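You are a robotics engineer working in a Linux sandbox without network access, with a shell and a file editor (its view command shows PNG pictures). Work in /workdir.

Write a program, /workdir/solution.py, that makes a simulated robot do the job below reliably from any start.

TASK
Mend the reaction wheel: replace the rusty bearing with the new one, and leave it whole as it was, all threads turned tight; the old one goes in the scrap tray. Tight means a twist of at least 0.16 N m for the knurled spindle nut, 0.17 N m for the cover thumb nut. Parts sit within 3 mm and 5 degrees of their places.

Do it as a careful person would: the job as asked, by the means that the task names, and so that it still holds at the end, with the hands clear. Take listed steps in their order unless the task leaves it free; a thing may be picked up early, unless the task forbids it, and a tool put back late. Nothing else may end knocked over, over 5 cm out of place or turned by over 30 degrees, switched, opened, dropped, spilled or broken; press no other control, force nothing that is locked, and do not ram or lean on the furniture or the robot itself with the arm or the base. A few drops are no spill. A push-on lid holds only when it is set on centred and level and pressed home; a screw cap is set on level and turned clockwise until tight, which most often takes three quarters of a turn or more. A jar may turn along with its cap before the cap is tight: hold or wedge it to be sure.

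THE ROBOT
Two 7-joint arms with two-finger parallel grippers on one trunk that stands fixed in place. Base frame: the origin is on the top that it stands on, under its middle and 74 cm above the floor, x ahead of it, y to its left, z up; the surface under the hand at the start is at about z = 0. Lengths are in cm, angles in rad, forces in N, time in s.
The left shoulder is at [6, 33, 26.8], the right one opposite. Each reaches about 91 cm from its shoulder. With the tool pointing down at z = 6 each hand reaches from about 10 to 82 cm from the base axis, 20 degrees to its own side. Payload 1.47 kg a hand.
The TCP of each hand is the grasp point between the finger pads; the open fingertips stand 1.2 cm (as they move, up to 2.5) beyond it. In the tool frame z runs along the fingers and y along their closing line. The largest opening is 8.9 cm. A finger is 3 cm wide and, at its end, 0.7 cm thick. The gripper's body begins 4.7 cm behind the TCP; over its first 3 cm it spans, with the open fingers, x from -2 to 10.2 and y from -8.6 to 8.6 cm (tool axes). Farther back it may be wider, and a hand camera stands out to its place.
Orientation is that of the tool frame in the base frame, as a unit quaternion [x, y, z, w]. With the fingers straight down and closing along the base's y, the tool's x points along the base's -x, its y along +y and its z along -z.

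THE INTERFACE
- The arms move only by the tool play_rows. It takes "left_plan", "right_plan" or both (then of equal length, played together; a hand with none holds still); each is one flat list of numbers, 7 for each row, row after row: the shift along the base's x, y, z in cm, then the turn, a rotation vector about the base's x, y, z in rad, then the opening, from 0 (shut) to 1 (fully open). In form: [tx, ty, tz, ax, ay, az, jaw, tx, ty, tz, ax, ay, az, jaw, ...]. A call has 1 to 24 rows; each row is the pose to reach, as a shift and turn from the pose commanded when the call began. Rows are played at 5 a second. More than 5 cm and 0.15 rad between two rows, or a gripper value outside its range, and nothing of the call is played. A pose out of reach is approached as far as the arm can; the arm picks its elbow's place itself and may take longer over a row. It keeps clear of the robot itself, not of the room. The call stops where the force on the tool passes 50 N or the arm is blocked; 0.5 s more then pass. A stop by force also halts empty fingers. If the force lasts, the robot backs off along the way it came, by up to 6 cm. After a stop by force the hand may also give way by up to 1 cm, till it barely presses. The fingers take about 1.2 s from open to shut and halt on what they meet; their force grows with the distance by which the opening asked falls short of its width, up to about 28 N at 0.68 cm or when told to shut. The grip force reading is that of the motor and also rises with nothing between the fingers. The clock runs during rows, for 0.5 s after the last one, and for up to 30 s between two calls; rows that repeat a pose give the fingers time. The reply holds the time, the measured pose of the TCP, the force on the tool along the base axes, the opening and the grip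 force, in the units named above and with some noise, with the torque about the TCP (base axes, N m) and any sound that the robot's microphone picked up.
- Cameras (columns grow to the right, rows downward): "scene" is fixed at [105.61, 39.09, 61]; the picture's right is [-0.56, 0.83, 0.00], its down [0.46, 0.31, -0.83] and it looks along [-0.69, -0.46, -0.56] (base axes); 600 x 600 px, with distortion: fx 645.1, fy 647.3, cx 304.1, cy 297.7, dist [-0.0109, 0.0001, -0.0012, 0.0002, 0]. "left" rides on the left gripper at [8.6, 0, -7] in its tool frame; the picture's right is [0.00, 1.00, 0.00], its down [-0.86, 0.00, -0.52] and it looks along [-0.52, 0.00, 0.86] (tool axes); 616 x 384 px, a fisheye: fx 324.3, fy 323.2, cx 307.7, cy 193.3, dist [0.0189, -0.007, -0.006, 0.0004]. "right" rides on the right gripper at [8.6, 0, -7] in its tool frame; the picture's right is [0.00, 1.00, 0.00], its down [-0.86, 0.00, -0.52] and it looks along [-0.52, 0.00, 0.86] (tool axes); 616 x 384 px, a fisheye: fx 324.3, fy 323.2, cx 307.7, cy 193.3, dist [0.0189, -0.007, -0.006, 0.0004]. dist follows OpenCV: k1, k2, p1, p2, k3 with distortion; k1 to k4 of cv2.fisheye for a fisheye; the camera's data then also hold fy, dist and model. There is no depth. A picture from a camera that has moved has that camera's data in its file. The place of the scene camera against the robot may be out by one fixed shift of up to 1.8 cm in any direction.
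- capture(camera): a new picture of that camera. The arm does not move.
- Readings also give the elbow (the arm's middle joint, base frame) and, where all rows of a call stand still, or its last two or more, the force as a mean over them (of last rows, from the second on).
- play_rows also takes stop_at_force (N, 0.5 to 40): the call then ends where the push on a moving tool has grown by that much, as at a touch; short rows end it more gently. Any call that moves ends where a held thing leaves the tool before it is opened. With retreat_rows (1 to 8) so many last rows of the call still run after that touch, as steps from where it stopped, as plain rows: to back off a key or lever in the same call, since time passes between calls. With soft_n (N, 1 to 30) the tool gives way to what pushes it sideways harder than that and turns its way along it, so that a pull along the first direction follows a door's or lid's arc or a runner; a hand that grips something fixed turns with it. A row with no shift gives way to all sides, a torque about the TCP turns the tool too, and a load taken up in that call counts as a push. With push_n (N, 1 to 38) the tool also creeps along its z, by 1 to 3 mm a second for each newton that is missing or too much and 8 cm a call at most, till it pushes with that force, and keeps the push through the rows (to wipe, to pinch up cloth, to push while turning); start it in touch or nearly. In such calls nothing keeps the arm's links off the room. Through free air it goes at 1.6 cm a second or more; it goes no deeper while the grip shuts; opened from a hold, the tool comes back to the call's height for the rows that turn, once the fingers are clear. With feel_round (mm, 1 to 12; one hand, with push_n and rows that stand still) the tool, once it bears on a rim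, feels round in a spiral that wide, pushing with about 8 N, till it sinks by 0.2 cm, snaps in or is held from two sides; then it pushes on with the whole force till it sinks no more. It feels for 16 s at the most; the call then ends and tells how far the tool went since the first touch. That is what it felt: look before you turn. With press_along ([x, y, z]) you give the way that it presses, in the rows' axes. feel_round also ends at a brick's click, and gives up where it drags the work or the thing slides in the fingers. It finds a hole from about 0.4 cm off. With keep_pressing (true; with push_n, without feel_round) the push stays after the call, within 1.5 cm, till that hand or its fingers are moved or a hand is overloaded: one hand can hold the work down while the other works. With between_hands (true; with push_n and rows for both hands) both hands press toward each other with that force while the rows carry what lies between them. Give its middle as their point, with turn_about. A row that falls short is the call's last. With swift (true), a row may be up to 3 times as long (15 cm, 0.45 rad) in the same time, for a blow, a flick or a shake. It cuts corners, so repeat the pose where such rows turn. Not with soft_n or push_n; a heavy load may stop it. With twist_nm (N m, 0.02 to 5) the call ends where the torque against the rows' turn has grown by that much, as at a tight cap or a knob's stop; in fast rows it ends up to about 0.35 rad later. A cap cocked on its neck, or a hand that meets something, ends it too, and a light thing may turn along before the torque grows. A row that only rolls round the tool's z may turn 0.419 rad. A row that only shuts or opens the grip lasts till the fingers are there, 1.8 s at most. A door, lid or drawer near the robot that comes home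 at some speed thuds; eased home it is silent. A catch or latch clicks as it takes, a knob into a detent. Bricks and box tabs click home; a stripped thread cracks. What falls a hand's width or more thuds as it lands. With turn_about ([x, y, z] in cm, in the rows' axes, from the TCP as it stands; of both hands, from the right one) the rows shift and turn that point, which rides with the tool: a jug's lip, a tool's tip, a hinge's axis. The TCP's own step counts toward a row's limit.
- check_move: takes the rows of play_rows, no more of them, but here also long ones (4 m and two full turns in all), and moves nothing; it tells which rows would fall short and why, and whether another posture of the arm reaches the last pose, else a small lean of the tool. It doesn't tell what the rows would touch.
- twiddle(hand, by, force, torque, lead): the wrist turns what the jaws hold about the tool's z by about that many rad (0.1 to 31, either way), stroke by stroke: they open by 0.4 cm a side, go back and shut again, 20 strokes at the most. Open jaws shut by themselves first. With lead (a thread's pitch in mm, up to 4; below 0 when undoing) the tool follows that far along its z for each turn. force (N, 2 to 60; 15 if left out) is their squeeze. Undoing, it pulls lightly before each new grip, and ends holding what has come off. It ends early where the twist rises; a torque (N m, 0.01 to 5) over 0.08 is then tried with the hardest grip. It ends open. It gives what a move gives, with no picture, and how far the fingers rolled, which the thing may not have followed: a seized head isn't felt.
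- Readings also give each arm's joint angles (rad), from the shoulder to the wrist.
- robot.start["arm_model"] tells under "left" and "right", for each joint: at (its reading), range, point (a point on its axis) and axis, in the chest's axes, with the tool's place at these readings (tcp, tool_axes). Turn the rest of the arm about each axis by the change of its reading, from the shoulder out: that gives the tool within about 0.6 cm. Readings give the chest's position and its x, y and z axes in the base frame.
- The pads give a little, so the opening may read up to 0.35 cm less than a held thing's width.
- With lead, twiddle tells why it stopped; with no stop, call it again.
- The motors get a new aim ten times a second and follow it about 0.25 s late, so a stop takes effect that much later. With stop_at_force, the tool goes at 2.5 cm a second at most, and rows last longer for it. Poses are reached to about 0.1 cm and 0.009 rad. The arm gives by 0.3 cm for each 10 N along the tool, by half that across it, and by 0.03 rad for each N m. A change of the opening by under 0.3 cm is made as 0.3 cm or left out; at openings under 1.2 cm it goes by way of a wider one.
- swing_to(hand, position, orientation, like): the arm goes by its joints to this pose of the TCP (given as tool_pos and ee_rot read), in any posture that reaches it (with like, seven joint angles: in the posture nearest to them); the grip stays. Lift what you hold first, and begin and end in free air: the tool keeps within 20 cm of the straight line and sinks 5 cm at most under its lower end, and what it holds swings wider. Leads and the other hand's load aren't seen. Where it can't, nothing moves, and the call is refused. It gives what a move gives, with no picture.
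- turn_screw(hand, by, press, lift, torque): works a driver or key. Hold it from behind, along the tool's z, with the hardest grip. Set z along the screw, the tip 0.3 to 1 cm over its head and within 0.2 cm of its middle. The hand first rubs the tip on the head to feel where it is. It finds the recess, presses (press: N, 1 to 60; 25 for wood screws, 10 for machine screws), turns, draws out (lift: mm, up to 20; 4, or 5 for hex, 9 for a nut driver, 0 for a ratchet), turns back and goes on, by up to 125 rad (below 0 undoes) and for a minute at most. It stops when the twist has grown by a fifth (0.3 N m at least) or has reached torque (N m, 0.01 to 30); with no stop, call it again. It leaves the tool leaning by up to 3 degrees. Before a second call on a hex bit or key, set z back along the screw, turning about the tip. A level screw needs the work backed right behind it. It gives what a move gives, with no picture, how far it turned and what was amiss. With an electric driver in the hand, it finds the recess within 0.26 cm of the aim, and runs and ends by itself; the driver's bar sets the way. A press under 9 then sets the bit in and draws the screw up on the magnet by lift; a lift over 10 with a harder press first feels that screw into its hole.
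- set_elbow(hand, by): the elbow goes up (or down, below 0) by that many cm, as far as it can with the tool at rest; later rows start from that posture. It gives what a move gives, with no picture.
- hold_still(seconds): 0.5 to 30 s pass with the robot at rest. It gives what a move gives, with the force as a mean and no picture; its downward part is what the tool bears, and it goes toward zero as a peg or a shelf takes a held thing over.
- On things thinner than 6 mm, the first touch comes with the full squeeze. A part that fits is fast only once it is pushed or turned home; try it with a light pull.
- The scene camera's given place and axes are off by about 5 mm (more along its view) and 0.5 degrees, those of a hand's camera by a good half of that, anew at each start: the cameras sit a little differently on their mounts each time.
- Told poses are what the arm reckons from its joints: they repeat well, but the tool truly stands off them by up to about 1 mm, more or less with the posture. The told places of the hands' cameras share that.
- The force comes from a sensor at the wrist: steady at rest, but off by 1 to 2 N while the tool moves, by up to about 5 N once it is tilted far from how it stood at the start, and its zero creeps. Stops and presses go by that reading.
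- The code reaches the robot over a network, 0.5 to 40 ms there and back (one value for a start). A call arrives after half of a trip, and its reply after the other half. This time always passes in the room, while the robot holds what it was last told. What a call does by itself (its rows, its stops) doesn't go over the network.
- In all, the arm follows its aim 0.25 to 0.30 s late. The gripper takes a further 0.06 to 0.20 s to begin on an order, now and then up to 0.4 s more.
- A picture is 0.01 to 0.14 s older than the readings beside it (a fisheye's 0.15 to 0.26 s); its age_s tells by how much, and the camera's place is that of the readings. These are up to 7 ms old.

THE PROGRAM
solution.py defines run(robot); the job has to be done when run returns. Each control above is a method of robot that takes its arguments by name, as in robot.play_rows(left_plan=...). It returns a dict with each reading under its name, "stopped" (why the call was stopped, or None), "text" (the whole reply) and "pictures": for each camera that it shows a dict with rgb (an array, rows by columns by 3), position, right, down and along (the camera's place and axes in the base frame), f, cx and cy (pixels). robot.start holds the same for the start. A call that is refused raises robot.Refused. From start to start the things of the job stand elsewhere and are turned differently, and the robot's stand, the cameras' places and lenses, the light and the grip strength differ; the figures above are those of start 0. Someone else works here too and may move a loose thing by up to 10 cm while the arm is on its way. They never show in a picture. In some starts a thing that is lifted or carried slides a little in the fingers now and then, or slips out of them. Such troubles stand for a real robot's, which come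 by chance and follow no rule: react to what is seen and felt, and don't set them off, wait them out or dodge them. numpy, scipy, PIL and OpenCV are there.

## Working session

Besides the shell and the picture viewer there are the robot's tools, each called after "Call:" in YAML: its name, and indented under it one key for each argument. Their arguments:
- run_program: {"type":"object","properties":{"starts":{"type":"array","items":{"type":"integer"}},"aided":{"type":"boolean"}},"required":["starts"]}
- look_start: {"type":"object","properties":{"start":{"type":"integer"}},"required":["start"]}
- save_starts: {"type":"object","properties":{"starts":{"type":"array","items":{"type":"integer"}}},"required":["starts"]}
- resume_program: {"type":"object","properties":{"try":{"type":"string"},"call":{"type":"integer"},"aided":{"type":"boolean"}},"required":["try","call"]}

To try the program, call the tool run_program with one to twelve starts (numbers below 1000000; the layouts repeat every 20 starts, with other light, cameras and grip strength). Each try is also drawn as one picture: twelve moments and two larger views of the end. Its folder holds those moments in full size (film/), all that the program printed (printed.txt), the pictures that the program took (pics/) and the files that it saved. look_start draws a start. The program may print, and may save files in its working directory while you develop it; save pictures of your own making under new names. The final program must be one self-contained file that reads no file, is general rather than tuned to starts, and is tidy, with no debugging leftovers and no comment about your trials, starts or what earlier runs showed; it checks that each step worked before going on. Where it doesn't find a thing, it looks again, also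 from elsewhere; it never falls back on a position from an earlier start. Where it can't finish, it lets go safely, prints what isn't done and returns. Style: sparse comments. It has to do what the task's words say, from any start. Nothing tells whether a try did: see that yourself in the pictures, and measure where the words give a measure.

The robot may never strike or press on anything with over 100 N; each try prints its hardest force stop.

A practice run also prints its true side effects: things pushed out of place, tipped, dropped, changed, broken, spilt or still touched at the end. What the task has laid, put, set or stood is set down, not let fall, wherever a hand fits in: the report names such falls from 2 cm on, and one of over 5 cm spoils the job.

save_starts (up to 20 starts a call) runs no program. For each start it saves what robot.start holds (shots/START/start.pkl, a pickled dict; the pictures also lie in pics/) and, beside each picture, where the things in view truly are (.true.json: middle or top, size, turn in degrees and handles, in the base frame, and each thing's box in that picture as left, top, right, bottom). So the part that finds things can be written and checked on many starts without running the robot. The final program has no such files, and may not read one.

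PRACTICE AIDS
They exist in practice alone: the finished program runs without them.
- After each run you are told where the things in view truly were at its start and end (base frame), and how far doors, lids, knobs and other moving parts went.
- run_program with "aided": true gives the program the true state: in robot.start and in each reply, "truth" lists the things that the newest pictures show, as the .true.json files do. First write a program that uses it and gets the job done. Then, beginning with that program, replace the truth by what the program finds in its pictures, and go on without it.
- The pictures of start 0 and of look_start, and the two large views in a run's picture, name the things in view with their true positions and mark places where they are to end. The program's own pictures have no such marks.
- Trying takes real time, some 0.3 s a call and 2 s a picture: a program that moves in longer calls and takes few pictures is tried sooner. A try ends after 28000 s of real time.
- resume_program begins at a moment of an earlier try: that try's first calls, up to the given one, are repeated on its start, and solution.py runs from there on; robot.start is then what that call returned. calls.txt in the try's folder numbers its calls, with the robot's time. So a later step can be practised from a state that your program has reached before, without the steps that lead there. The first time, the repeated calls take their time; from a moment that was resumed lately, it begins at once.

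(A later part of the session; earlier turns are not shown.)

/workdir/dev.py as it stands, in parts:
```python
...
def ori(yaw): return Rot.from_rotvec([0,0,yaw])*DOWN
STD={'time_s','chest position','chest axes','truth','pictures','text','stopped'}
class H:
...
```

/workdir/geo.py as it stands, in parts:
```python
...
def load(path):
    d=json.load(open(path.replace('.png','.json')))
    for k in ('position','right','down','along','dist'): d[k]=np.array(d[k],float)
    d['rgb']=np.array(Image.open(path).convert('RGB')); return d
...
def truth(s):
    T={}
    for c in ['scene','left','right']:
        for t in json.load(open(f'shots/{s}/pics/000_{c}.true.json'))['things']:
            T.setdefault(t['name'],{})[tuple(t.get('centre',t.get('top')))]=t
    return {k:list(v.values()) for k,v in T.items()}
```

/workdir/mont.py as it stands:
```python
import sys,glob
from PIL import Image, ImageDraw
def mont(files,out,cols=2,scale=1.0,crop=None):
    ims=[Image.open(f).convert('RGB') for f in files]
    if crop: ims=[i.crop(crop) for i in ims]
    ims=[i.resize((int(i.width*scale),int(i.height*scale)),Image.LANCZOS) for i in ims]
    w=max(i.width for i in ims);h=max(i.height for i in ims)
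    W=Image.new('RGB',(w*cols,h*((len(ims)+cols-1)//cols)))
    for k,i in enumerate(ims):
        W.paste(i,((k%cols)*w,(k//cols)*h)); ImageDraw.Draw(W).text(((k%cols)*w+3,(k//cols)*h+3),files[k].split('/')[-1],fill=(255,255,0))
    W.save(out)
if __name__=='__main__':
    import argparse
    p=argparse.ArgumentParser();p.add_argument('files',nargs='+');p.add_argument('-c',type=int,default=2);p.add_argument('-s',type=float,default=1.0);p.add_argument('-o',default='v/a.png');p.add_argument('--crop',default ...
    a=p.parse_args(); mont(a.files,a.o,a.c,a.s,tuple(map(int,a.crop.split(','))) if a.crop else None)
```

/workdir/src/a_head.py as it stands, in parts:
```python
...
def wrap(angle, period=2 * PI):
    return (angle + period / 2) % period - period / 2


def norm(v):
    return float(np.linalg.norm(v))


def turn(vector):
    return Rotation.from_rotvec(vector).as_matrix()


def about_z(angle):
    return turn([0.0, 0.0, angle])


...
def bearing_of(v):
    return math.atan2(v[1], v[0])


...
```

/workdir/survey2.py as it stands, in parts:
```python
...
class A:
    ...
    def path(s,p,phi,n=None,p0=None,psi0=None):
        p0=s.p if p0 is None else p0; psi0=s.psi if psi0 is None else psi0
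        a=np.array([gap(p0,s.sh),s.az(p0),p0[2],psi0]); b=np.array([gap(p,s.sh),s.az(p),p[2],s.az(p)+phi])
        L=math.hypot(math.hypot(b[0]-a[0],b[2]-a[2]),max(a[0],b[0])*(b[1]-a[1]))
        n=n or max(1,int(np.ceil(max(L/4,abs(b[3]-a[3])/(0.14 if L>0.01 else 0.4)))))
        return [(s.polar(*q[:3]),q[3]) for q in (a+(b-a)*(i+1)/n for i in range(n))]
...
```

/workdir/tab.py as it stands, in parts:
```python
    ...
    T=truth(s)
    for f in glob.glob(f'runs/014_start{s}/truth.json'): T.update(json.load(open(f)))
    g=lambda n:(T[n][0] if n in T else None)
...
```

```bash
cd /workdir; python3 - <<'E'
import pickle
o=pickle.load(open('shots/0/start.pkl','rb'))
for j in o['arm_model']['left']['joints'] if 'joints' in o['arm_model']['left'] else o['arm_model']['left']: print(j)
print(o['text'][-600:])
E
ls runs/015_start0/pics | grep png | tr '\n' ' '; python3 mont.py $(for s in 0 4 5 6 8 10 11 14 15 16 17 18; do ls runs/015_start$s/pics/*.png | tail -2 | head -1; done) -c 3 -s 0.8
```

```text
at
range
point
axis
slides
tcp
tool_axes
0]
left_wrist_torque: [0.0, 0.0, 0.0]
left_grip_width: 8.88
left_gripper_force: 0.0
left_joint angles: [1.077, -0.623, -0.438, 2.227, -0.25, 1.492, -2.407]
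left_elbow: [1.69, 45.7, 53.39]
right_tool_pos: [36.26, -14.94, 32.14]
right_ee_rot: [0.0, 1.0, 0.0, 0.001]
right_wrist_force: [0.0, 0.0, 0.0]
right_wrist_torque: [0.0, 0.0, 0.0]
right_grip_width: 8.88
right_gripper_force: 0.1
right_joint angles: [1.072, -0.482, -0.419, 2.185, -0.194, 1.403, -2.412]
right_elbow: [3.41, -42.19, 54.99]
chest position: [-0.01, -0.03, 26.81]
chest axes: [[1.0, 0.0004, 0.0], [-0.0004, 1.0, 0.0], [0.0, 0.0, 1.0]]
000_left.png 000_right.png 000_scene.png 003_left.png 004_right.png 006_left.png 007_right.png 009_left.png 010_right.png 013_left.png 014_right.png 020_left.png 023_left.png 027_left.png 030_left.png 034_left.png 
```

View /workdir/v/a.png

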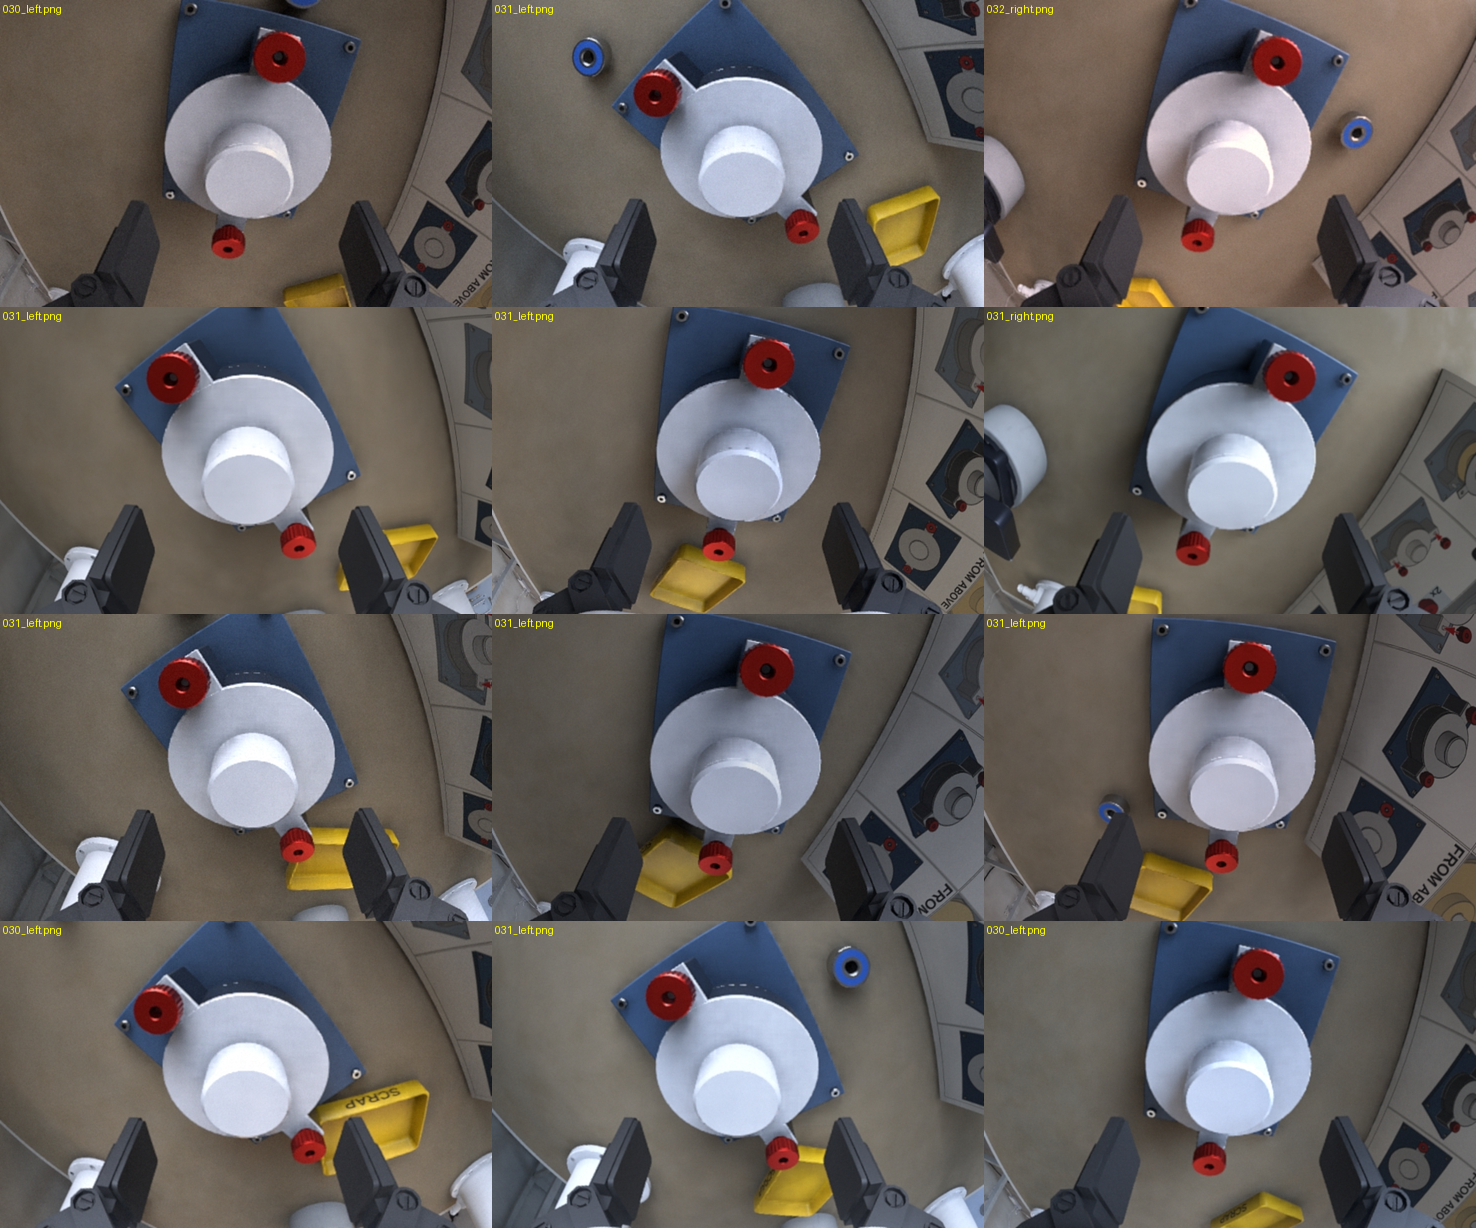

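```bash
cd /workdir; python3 - <<'E'
import pickle
o=pickle.load(open('shots/0/start.pkl','rb'))
print(o['arm_model']['left']['range'], o['arm_model']['right']['range'])
E
python3 mont.py runs/015_start16/pics/031_left.png --crop 110,0,500,384 -c 1 -s 2.4 -o v/b.png; ls runs/011_start12/pics/*.png | wc -l;  python3 mont.py runs/009_start12/pics/{304,307,312,314,317,322,324,326,329,333,336,341}_left.png -c 3 -s 1.0
```

```text
[[-3.05433, 3.05433], [-2.02458, 2.05949], [-3.05433, 3.05433], [-0.05236, 3.15905], [-3.05433, 3.05433], [-1.65806, 3.10669], [-3.05433, 3.05433]] [[-3.05433, 3.05433], [-2.02458, 2.05949], [-3.05433, 3.05433], [-0.05236, 3.15905], [-3.05433, 3.05433], [-1.65806, 3.10669], [-3.05433, 3.05433]]
29Traceback (most recent call last):
  File "/workdir/mont.py", line 15, in <module>
    a=p.parse_args(); mont(a.files,a.o,a.c,a.s,tuple(map(int,a.crop.split(','))) if a.crop else None)
                      ~~~~^^^^^^^^^^^^^^^^^^^^^^^^^^^^^^^^^^^^^^^^^^^^^^^^^^^^^^^^^^^^^^^^^^^^^^^^^^^
  File "/workdir/mont.py", line 4, in mont
    ims=[Image.open(f).convert('RGB') for f in files]
         ~~~~~~~~~~^^^
    fp = builtins.open(filename, "rb")
FileNotFoundError: [Errno 2] No such file or directory: 'runs/015_start16/pics/031_left.png'
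```

View /workdir/v/a.png

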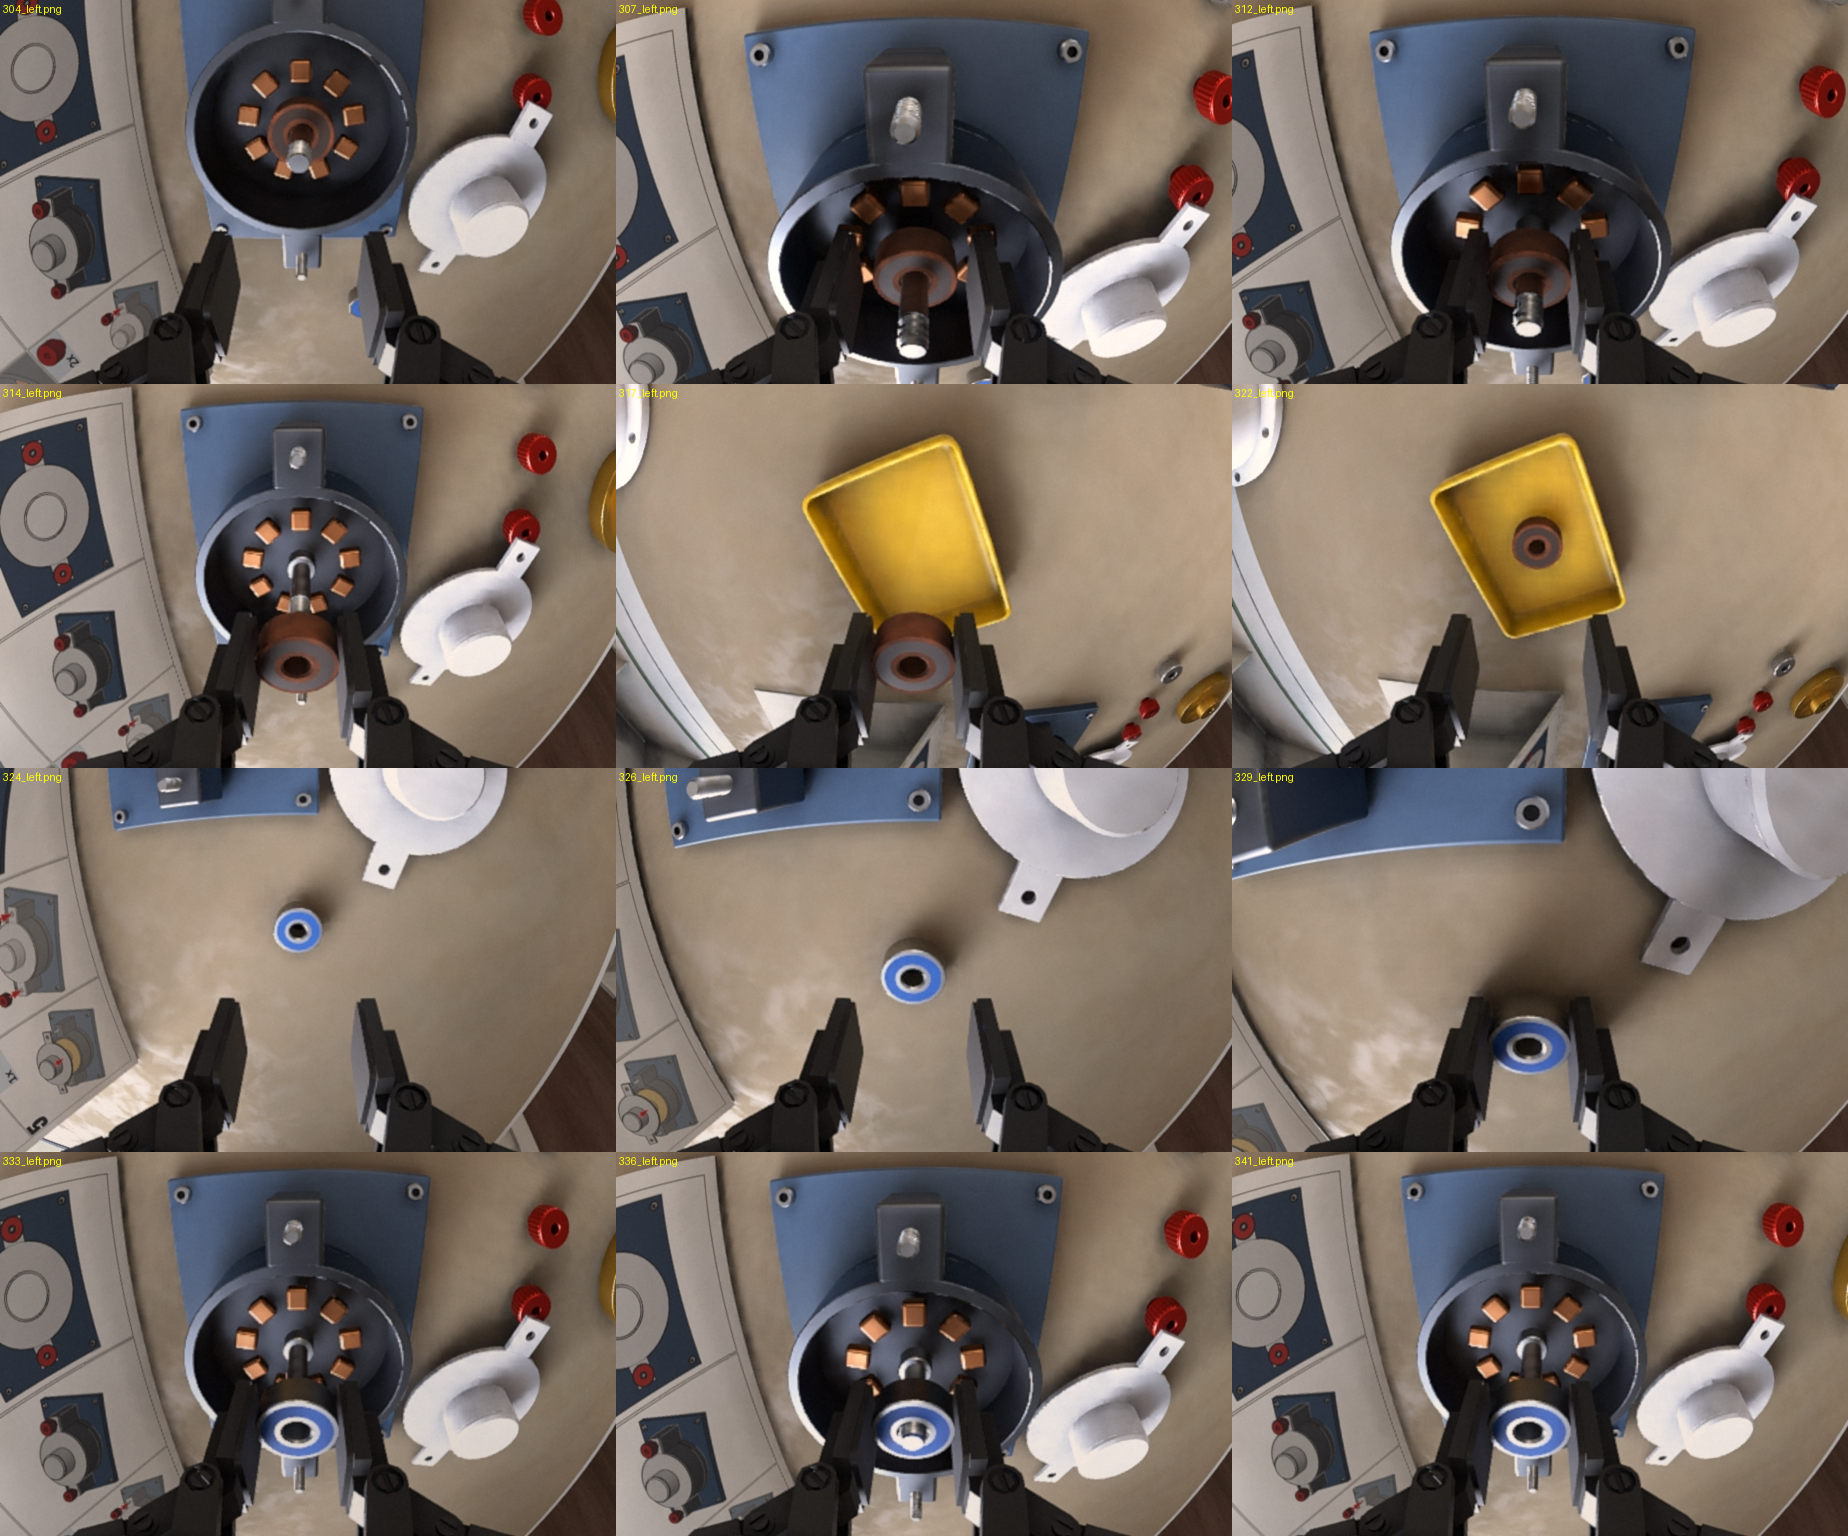

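View /workdir/v/b.png

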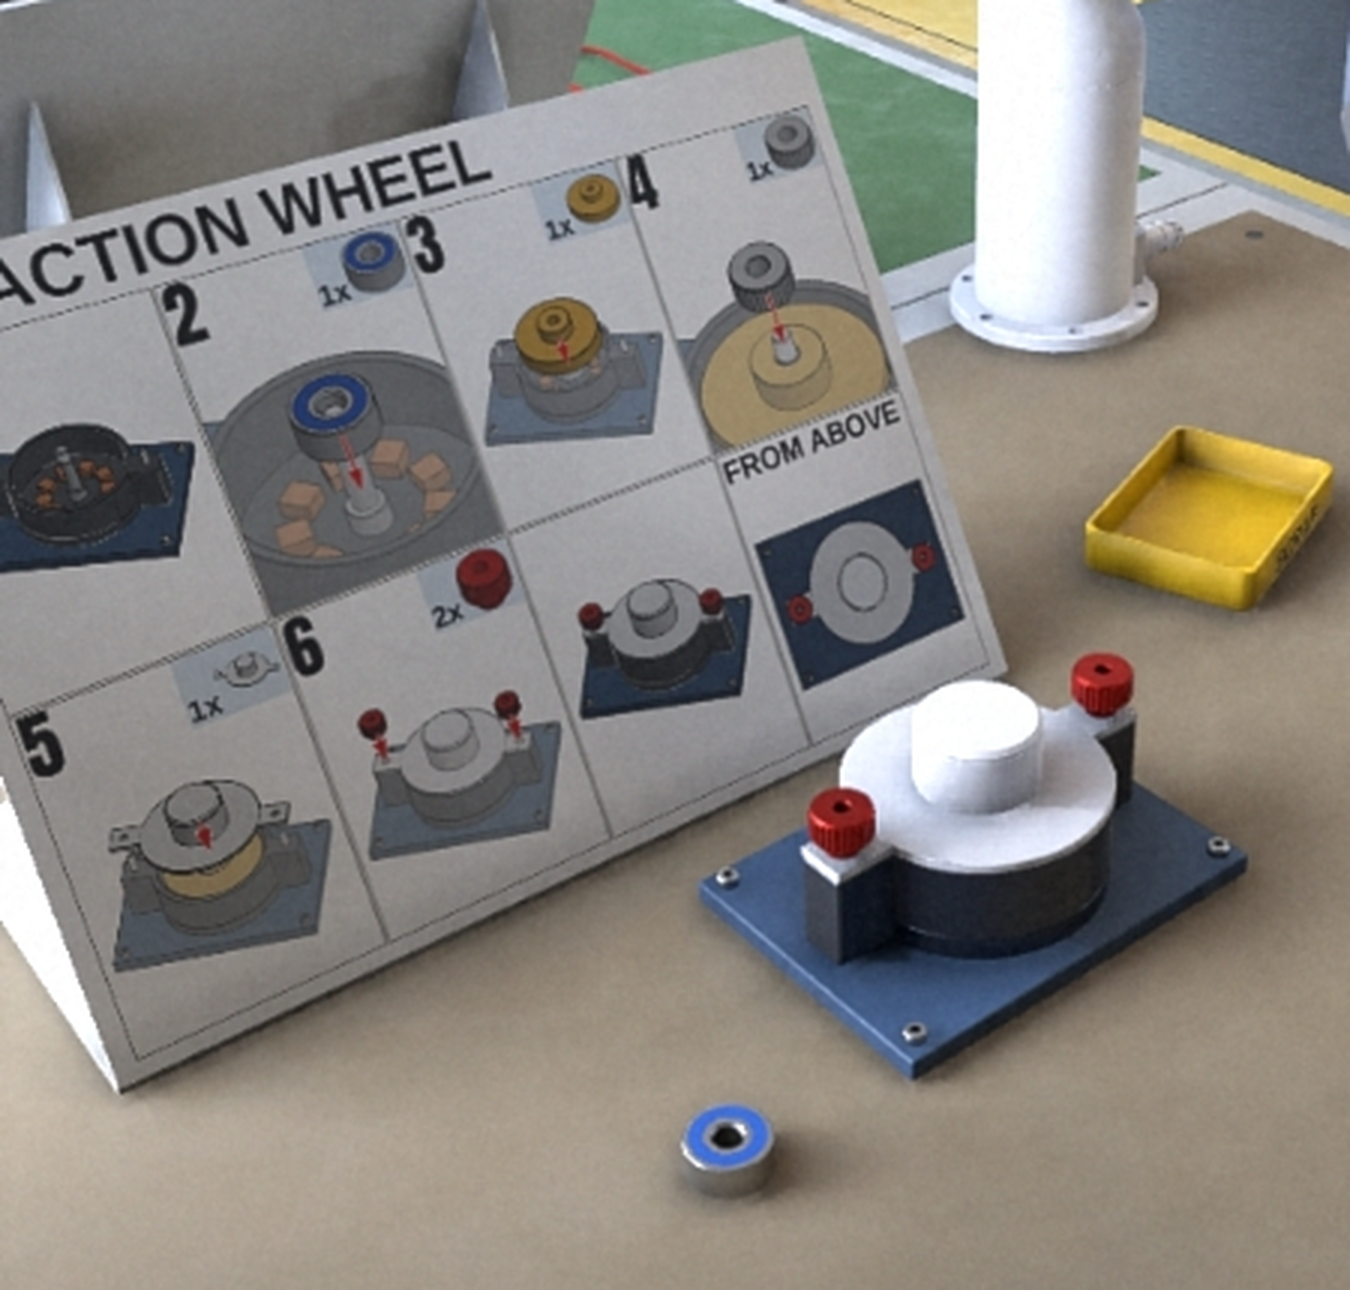

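```bash
cd /workdir; cat > src/b_sight.py <<'E'
def finger_reach(width):
    """How far the fingertips stand beyond the TCP at this opening."""
    return 2.5 - 0.0165 * width ** 2


def sample(image, uv):
    """Bilinear look-up of an image at an array of pixel positions."""
    flat = uv.reshape(-1, 2).astype(np.float32)
    grid = np.resize(flat, (len(flat) // 1024 + 1, 1024, 2))
    out = cv2.remap(image, grid, None, cv2.INTER_LINEAR, borderMode=cv2.BORDER_REPLICATE)
    return out.reshape((-1,) + image.shape[2:])[:len(flat)].reshape(uv.shape[:-1] + image.shape[2:])


class Shot:
    """A hand camera picture. `mount` is that camera's shared pose correction (shift, turn)."""

    def __init__(self, picture, tool_place, tool_axes, width, mount):
        self.rgb = np.asarray(picture["rgb"])
        self.eye = np.array(picture["position"], float)
        self.axes = np.array([picture["right"], picture["down"], picture["along"]], float)
        self.focus = np.array([picture["f"], picture["fy"]])
        self.middle = np.array([picture["cx"], picture["cy"]])
        self.dist = np.array(picture["dist"], float)
        self.tool_place, self.tool_axes, self.width, self.mount = tool_place, tool_axes, width, mount
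        self.tone = cv2.GaussianBlur(np.log(self.rgb.astype(np.float32) + 15), (0, 0), 0.8)

    def project(self, points, mount=None):
        mount = self.mount if mount is None else mount
        q = ((points - self.eye) @ self.axes.T - mount[:3]) @ turn(mount[3:])
        off_axis = np.hypot(q[..., 0], q[..., 1]) + 1e-9
        angle = np.minimum(np.arctan2(off_axis, q[..., 2]), 1.4)
        bent = angle * np.polyval([*self.dist[::-1], 1.0], angle * angle)
        return self.middle + self.focus * q[..., :2] * (bent / off_axis)[..., None]

    def shows(self, points, uv):
        """Which points are inside the picture and not behind the fingers."""
        rows, cols = self.rgb.shape[:2]
        seen = (uv[..., 0] > 3) & (uv[..., 0] < cols - 4) & (uv[..., 1] > 3) & (uv[..., 1] < rows - 4)
        low = seen & (uv[..., 1] > 0.5 * rows)
        eye = (self.eye - self.tool_place) @ self.tool_axes
        way = (points[low] - self.eye) @ self.tool_axes
        way[:, 1] = np.abs(way[:, 1])
        way[np.abs(way) < 1e-9] = 1e-9
        half, tip = self.width / 2, finger_reach(self.width)
        hidden = np.zeros(len(way), bool)
        for box in (((-1.6, half - 0.12, tip - 5.0), (1.6, half + 0.9, tip + 0.2)),
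                    ((-1.7, half + 0.3, tip - 6.0), (1.7, half + 1.5, tip - 1.0)),
                    ((-2.0, half + 0.3, -8.0), (2.0, half + 2.4, tip - 3.7)),
                    ((-2.0, 1.2, -8.0), (2.0, 8.6, tip - 5.4))):
            ends = (np.array(box)[:, None] - eye) / way
            hidden |= ends.min(0).max(1) < np.minimum(ends.max(0).min(1), 1.0)
        seen[low] = ~hidden
        return seen

    def nearest_edges(self, uv, normals, reach):
        """Offset along each normal to the likeliest edge, and how clear that edge is (0 to 1)."""
        steps = np.arange(-reach - 1.5, reach + 1.6, 0.5)
        line = uv[:, None] + normals[:, None] * steps[:, None]
        side = normals[:, None, ::-1] * [1, -1]
        left, mid, right = (sample(self.tone, line + side * k) for k in (-1.2, 0, 1.2))
        profile = (left + mid + right) / 3
        across = np.linalg.norm(profile[:, 4:] - profile[:, :-4], axis=2) / 2
        along = np.linalg.norm(left - right, axis=2)[:, 2:-2] / 2.4
        steps = steps[3:-3]
        before, here, after = across[:, :-2], across[:, 1:-1], across[:, 2:]
        clear = here ** 2 / (here ** 2 + 4 * along[:, 1:-1] ** 2 + 0.025 ** 2)
        merit = clear * here ** 0.4 * np.exp(-0.7 * (steps / reach) ** 2)
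        merit[(here < before) | (here < after)] = 0
        pick = np.arange(len(uv)), merit.argmax(1)
        bend = np.minimum(before[pick] - 2 * here[pick] + after[pick], -1e-6)
        offset = steps[pick[1]] + np.clip(0.25 * (before[pick] - after[pick]) / bend, -0.25, 0.25)
        return offset, np.where(merit[pick] > 0, clear[pick], 0.0)


class Shape:
    """The edges of a thing in its own frame.

    solids: upright cylinders (x, y, radius, bottom, top); circles: (x, y, radius, z); lines: end pairs.
    """

    def __init__(self, solids=(), circles=(), lines=(), spacing=0.3):
        self.solids, self.circles, self.lines, self.spacing = list(solids), list(circles), list(lines), spacing

    def line(self, a, b):
        a, b = np.array(a, float), np.array(b, float)
        count = max(2, round(norm(b - a) / self.spacing))
        share = (np.arange(count)[:, None] + 0.5) / count
        return a + (b - a) * share, np.tile((b - a) / norm(b - a), (count, 1))

    def circle(self, x, y, radius, z):
        angle = np.linspace(0, 2 * PI, int(np.clip(2 * PI * radius / self.spacing, 20, 72)), endpoint=False)
        cos, sin, nil = np.cos(angle), np.sin(angle), np.zeros_like(angle)
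        return np.c_[x + radius * cos, y + radius * sin, nil + z], np.c_[-sin, cos, nil]

    def edges(self, eye):
        """Edge points and their directions, as far as the thing itself does not hide them."""
        pieces = [self.circle(*c) for c in self.circles] + [self.line(*ends) for ends in self.lines]
        points, ways = (np.concatenate(column) for column in zip(*pieces))
        sight = eye - points
        sight[np.abs(sight) < 1e-9] = 1e-9
        free = np.ones(len(points), bool)
        for x, y, radius, bottom, top in self.solids:
            span = np.sort((np.array([bottom + 0.04, top - 0.04]) - points[:, 2:]) / sight[:, 2:], axis=1)
            start, end = np.maximum(span[:, 0], 0), span[:, 1]
            off, flat = points[:, :2] - (x, y), sight[:, :2]
            closest = np.clip(-(off * flat).sum(1) / (flat * flat).sum(1), start, end)
            free &= (end <= start) | (np.linalg.norm(off + flat * closest[:, None], axis=1) > radius - 0.02)
        return points[free], ways[free]


class Fit:
    """A shape's pose, fitted to the edges in some shots.

    leeway: how far the shift (3) and the turn (3) may stray from the guess; with 12 values the
    camera mount is fitted as well. `support` is the share of the visible edges that were found.
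    """

    def __init__(self, shots, shape, place, axes, leeway, reaches=(5, 3, 2, 1.5)):
        self.guess = np.array(place, float), np.array(axes, float), shots[0].mount.copy()
        weight = 1 / np.maximum(leeway, 1e-4) ** 2
        state = np.zeros(len(weight))
        self.support, self.count = 0.0, 0
        for reach in reaches:
            pieces = [self.measure(shot, shape, state, reach) for shot in shots]
            slope, offset, clear = (np.concatenate(column) for column in zip(*pieces))
            if len(offset) < 12:
                break
            step = np.zeros_like(state)
            for scale in np.maximum(np.array([0.6, 0.4, 0.25, 0.2, 0.2]) * reach, 0.45):
                trust = clear / (1 + ((offset - slope @ step) / scale) ** 2) ** 2 * 0.5
                step = np.linalg.solve(slope.T @ (slope * trust[:, None]) + np.diag(weight),
                                       slope.T @ (trust * offset) - weight * state)
            state += step
            self.support = float(np.mean(clear * (np.abs(offset - slope @ step) < 0.9)))
            self.count = len(offset)
        self.place, self.axes, self.mount = self.pose(state)
        self.yaw = bearing_of(self.axes[:, 0])
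        self.tilt = math.acos(np.clip(self.axes[2, 2], -1, 1))

    def pose(self, state):
        place, axes, mount = self.guess
        return place + state[:3], turn(state[3:6]) @ axes, mount + state[6:] if len(state) > 6 else None

    def measure(self, shot, shape, state, reach):
        place, axes, mount = self.pose(state)
        local, ways = shape.edges((shot.eye - place) @ axes)
        points = place + local @ axes.T
        uv = shot.project(points, mount)
        seen = shot.shows(points, uv)
        local, ways, points, uv = local[seen], ways[seen], points[seen], uv[seen]
        if not len(uv):
            return np.zeros((0, len(state))), np.zeros(0), np.zeros(0)
        normals = (shot.project(points + 0.01 * ways @ axes.T, mount) - uv)[:, ::-1] * [1, -1]
        normals /= np.linalg.norm(normals, axis=1, keepdims=True) + 1e-12
        slope = []
        for nudge in np.eye(len(state)) * 1e-4:
            place, axes, mount = self.pose(state + nudge)
            slope.append(((shot.project(place + local @ axes.T, mount) - uv) * normals).sum(1) / 1e-4)
        return (np.array(slope).T, *shot.nearest_edges(uv, normals, reach))


E
cat > vd.py <<'E'
# offline helpers for vision work
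import glob, json, os, sys, time, pickle
for _f in sorted(glob.glob('/workdir/src/[a-d]_*.py')): exec(compile(open(_f).read(),_f,'exec'))
from PIL import Image, ImageDraw
np.set_printoptions(precision=3,suppress=True,linewidth=170)
_o=pickle.load(open('/workdir/shots/0/start.pkl','rb')); _p=_o['pictures']['left']
_Rt=Rotation.from_quat(_o['left_ee_rot']).as_matrix()
CAM_AX=np.array([[0,1,0],[-0.8572,0,-0.515],[-0.515,0,0.8572]]); CAM_P=np.round((np.array(_p['position'])-_o['left_tool_pos'])@_Rt,2)
def shot(path,mount=None,width=8.88):
    d=json.load(open(path.replace('.png','.json'))); d['rgb']=np.array(Image.open(path).convert('RGB'))
    A=np.array([d['right'],d['down'],d['along']]); Rt=A.T@CAM_AX
    s=Shot(d,np.array(d['position'])-Rt@CAM_P,Rt,width,np.zeros(6) if mount is None else mount); s.path=path
    return s
def draw(s,things=(),mask=False,scale=2,crop=None,text=''):
    im=s.rgb.copy()
    if mask:
        X,Y=np.meshgrid(np.arange(-60,60,0.25),np.arange(-60,60,0.25)); P=np.stack([X+s.eye[0],Y+s.eye[1],0*X+s.eye[2]-30],-1)
        uv=s.project(P); ok=s.shows(P,uv); ins=(uv[...,0]>4)&(uv[...,0]<610)&(uv[...,1]>4)&(uv[...,1]<379)
        q=uv[ins&~ok].round().astype(int); im[q[:,1],q[:,0],1]=160
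    im=Image.fromarray(im).resize((616*scale,384*scale),Image.BICUBIC); D=ImageDraw.Draw(im); allp=[]
    for shape,place,axes in things:
        loc,w=shape.edges((s.eye-place)@axes); P=place+loc@axes.T; uv=s.project(P); ok=s.shows(P,uv)
        for u,v in (uv[ok]+0.5)*scale: D.ellipse([u-1,v-1,u+0.5,v+0.5],fill=(0,255,0)); allp.append((u,v))
    if crop and allp:
        c=(np.min(allp,0)+np.max(allp,0))/2; im=im.crop((int(c[0]-crop/2),int(c[1]-crop/2),int(c[0]+crop/2),int(c[1]+crop/2)))
    ImageDraw.Draw(im).text((3,3),text or '/'.join(s.path.split('/')[-3::2]),fill=(255,255,0))
    return im
def sheet(ims,cols=3,out='/workdir/v/a.png'):
    w=max(i.width for i in ims);h=max(i.height for i in ims); W=Image.new('RGB',(w*cols,h*((len(ims)+cols-1)//cols)))
    for k,i in enumerate(ims): W.paste(i,((k%cols)*w,(k//cols)*h))
    W.save(out)
def surveys():
    for d in sorted(glob.glob('/workdir/runs/01[45]_start*'),key=lambda d:int(d.split('start')[-1])):
        T=json.load(open(d+'/truth.json')); M={'left':np.zeros(6),'right':np.zeros(6)}
        F=[f for f in sorted(glob.glob(d+'/pics/*t.png'))]
        S=[shot(f,M[f.split('_')[-1][:-4]]) for f in F]
        yield int(d.split('start')[-1]),T,S[:10],S[10:]
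E
cat > t1.py <<'E'
from vd import *
print(CAM_P, (np.array([_ for _ in map(pickle.load(open('shots/0/start.pkl','rb'))['pictures']['left'].get,('right','down','along'))])))
ims=[draw(shot(f,width=w),mask=True,scale=1) for f,w in [('runs/015_start0/pics/030_left.png',8.88),('runs/015_start5/pics/032_right.png',8.88),('runs/009_start12/pics/333_left.png',3.2),('runs/006_start12/pics/146_left.png',2.35),('runs/006_start12/pics/167_left.png',4.95),('runs/009_start12/pics/324_left.png',6.2)]]
sheet(ims,3)
E
python3 t1.py
```

```text
[ 8.6   0.07 -7.05] [[-0.004  1.    -0.001]
 [ 0.857  0.004  0.515]
 [ 0.515  0.001 -0.857]]
```

View /workdir/v/a.png

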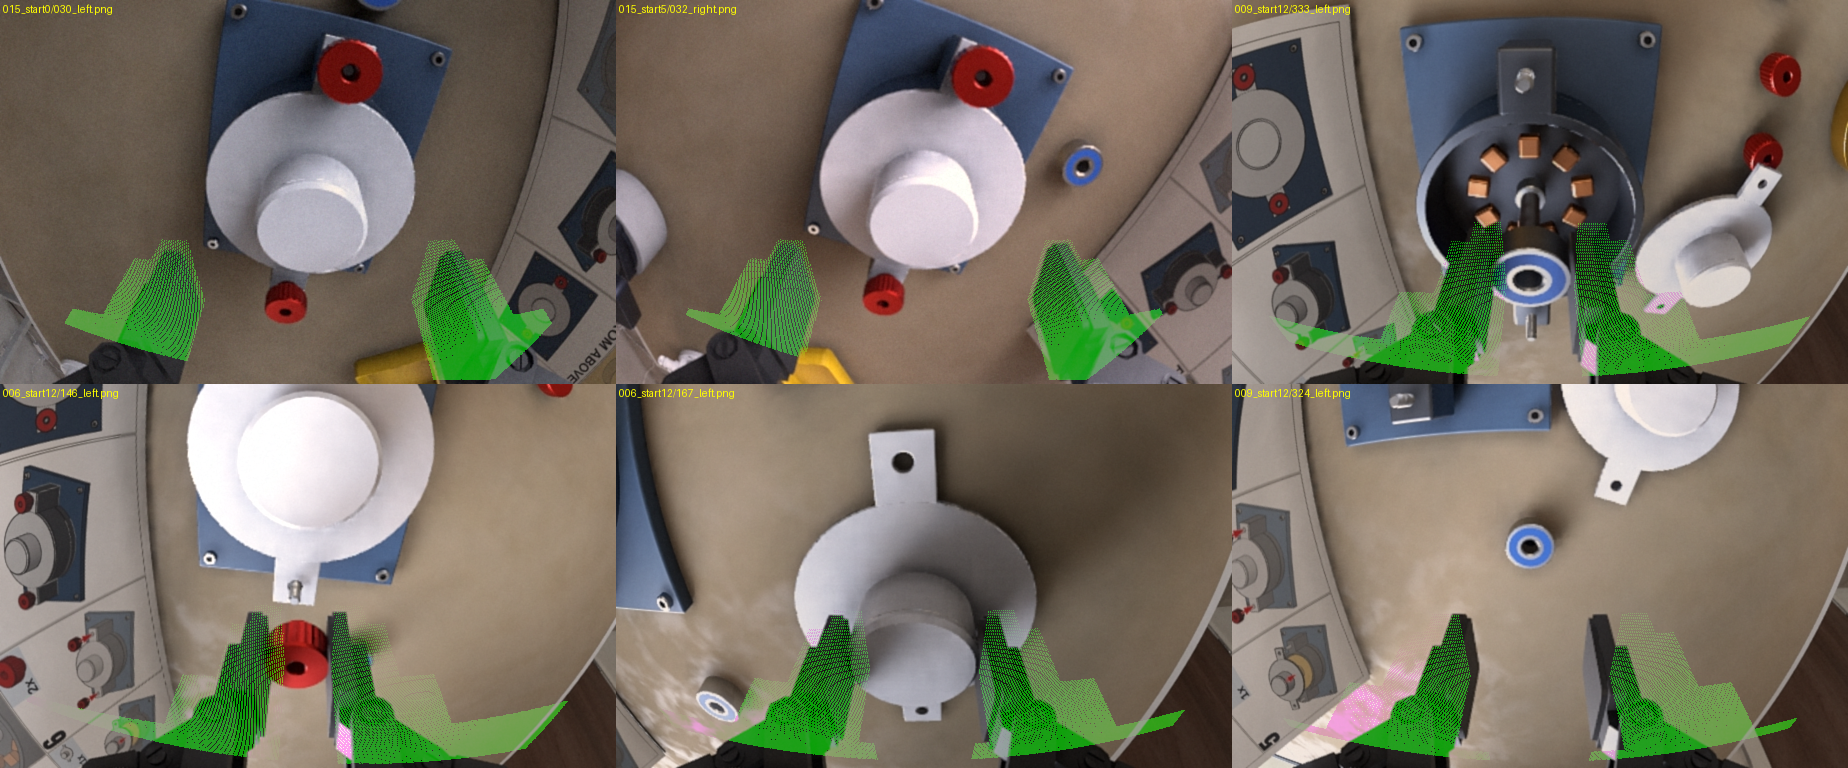

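```bash
cd /workdir; python3 - <<'E'
s=open('src/b_sight.py').read()
s=s.replace('''        self.eye = np.array(picture["position"], float)
''','''        self.told_eye = np.array(picture["position"], float)
''')
s=s.replace('''    def project(self, points, mount=None):
''','''    @property
    def eye(self):
        return self.told_eye + self.mount[:3] @ self.axes

    def project(self, points, mount=None):
''').replace("q = ((points - self.eye) @","q = ((points - self.told_eye) @")
s=s.replace('''                    ((-2.0, half + 0.3, -8.0), (2.0, half + 2.4, tip - 3.7)),
                    ((-2.0, 1.2, -8.0), (2.0, 8.6, tip - 5.4))):''','''                    ((-2.0, half + 0.3, -8.0), (2.0, half + 2.2, tip - 4.0)),
                    ((-2.0, 1.2, -8.0), (2.0, 6.6, tip - 5.6))):''')
s=s.replace('''        way[:, 1] = np.abs(way[:, 1])
        way[np.abs(way) < 1e-9] = 1e-9
''','''        mirror = np.where(way[:, 1:2] < 0, [1, -1, 1], [1, 1, 1])
        eye, way = eye * mirror, way * mirror
        way[np.abs(way) < 1e-9] = 1e-9
''').replace("ends = (np.array(box)[:, None] - eye) / way","ends = (np.array(box)[:, None] - eye) / way")
open('src/b_sight.py','w').write(s)
E
cat > t2.py <<'E'
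from vd import *
from scipy.optimize import least_squares
D0=dict(px=9.0,py=6.5,pz=0.8,disc=5.4,dz=5.6,dome=2.5,domez=8.5,nut=1.2,nutz=7.6,span=6.8,hole=0.35,bx=8.1,by=5.6,bz=1.1,br=0.2)
def wheel(px,py,pz,disc,dz,dome,domez,nut,nutz,span,hole,bx,by,bz,br):
    c=[(px,py),(-px,py),(-px,-py),(px,-py)]
    return Shape(solids=[(0,0,5.38,0,5.55),(0,0,2.45,5.5,8.45)]+[(s*6.8,0,1.2,6.3,7.55) for s in(1,-1)]+[(s*x,0,1.35,0,5.6) for s in(1,-1) for x in (5.8,6.9)],
      circles=[(0,0,disc,dz),(0,0,dome,domez)]+[(s*span,0,r,nutz) for s in(1,-1) for r in (nut,hole)]+[(s*bx,t*by,br,bz) for s in(1,-1) for t in (1,-1)],
      lines=[((*c[i],pz),(*c[i-1],pz)) for i in range(4)])
if __name__=='__main__':
  ims=[]
  for n,T,far,near in surveys():
    c=T['domed wheel cover'][0]; p=at(c['centre'],0); ax=about_z(math.radians(c['yaw']))
    W=wheel(**D0); t=time.time()
    f=Fit(near,W,p+[0.2,-0.2,0],ax,[1,1,0.01,0,0,0.1]+[0.3]*3+[0.006]*3,(12,9,6,4,3,2,1.5))
    near[0].mount[:]=f.mount
    print(n,f.place-p,round(math.degrees(wrap(f.yaw-math.radians(c['yaw']))),2),f.mount*[1,1,1,57,57,57],round(f.support,2),round(time.time()-t,2))
    if n in (0,5,16): ims+=[draw(s,[(W,f.place,f.axes)],crop=700) for s in near[1:3]]
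  sheet(ims,3)
E
python3 t2.py
```

```text
0 [0.059 0.092 0.   ] -0.06 [-0.085 -0.096  0.215 -0.193 -0.227 -0.12 ] 0.38 0.2
1 [ 0.006  0.08  -0.   ] 0.21 [0.076 0.535 0.321 0.352 0.226 0.125] 0.47 0.24
2 [0.112 0.089 0.   ] 0.26 [-0.1    0.099  0.252  0.606  0.053  0.054] 0.44 0.25
3 [ 0.032 -0.082 -0.   ] 0.07 [ 0.003  0.    -0.391  0.464  0.008  0.004] 0.49 0.26
4 [ 0.058 -0.005 -0.   ] -0.07 [-0.126  0.034 -0.429  0.508 -0.211 -0.098] 0.52 0.17
5 [-0.118  0.021 -0.   ] -0.05 [ 0.078  0.244 -0.247  0.185  0.069  0.024] 0.44 0.16
6 [-0.096 -0.067  0.   ] -0.03 [-0.108  0.143  0.488  0.293  0.186  0.142] 0.45 0.22
7 [ 0.057  0.042 -0.   ] -0.09 [ 0.252  0.024 -0.376  0.361 -0.033 -0.072] 0.49 0.2
8 [ 0.062 -0.013 -0.   ] 0.03 [ 0.079  0.077 -0.442  0.156 -0.033 -0.041] 0.42 0.18
9 [ 0.07  -0.078 -0.   ] -0.29 [ 0.02   0.093 -0.262  0.481  0.068  0.04 ] 0.47 0.14
10 [-0.069 -0.195  0.   ] -0.02 [-0.08  -0.12   0.172  0.462 -0.001  0.018] 0.44 0.16
11 [-0.098  0.003 -0.   ] 0.2 [-0.467  0.191  0.045 -0.053  0.26   0.266] 0.43 0.17
13 [0.025 0.064 0.001] 0.32 [-0.183  0.218  0.804  0.235  0.146  0.138] 0.47 0.13
14 [0.04  0.004 0.   ] -0.15 [ 0.148 -0.081  0.393  0.099  0.293  0.142] 0.47 0.18
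15 [-0.033 -0.059 -0.   ] -0.1 [-0.104  0.116  0.032  0.312  0.035  0.048] 0.48 0.21
16 [-0.13 -0.06 -0.  ] 0.05 [ 0.041  0.143 -0.047  0.103  0.153  0.08 ] 0.47 0.2
17 [ 0.031  0.011 -0.   ] 0.04 [-0.037  0.138 -0.395  0.426  0.238  0.152] 0.45 0.22
18 [-0.009  0.038  0.   ] -0.01 [-0.002  0.206  0.17  -0.063  0.237  0.139] 0.37 0.17
```

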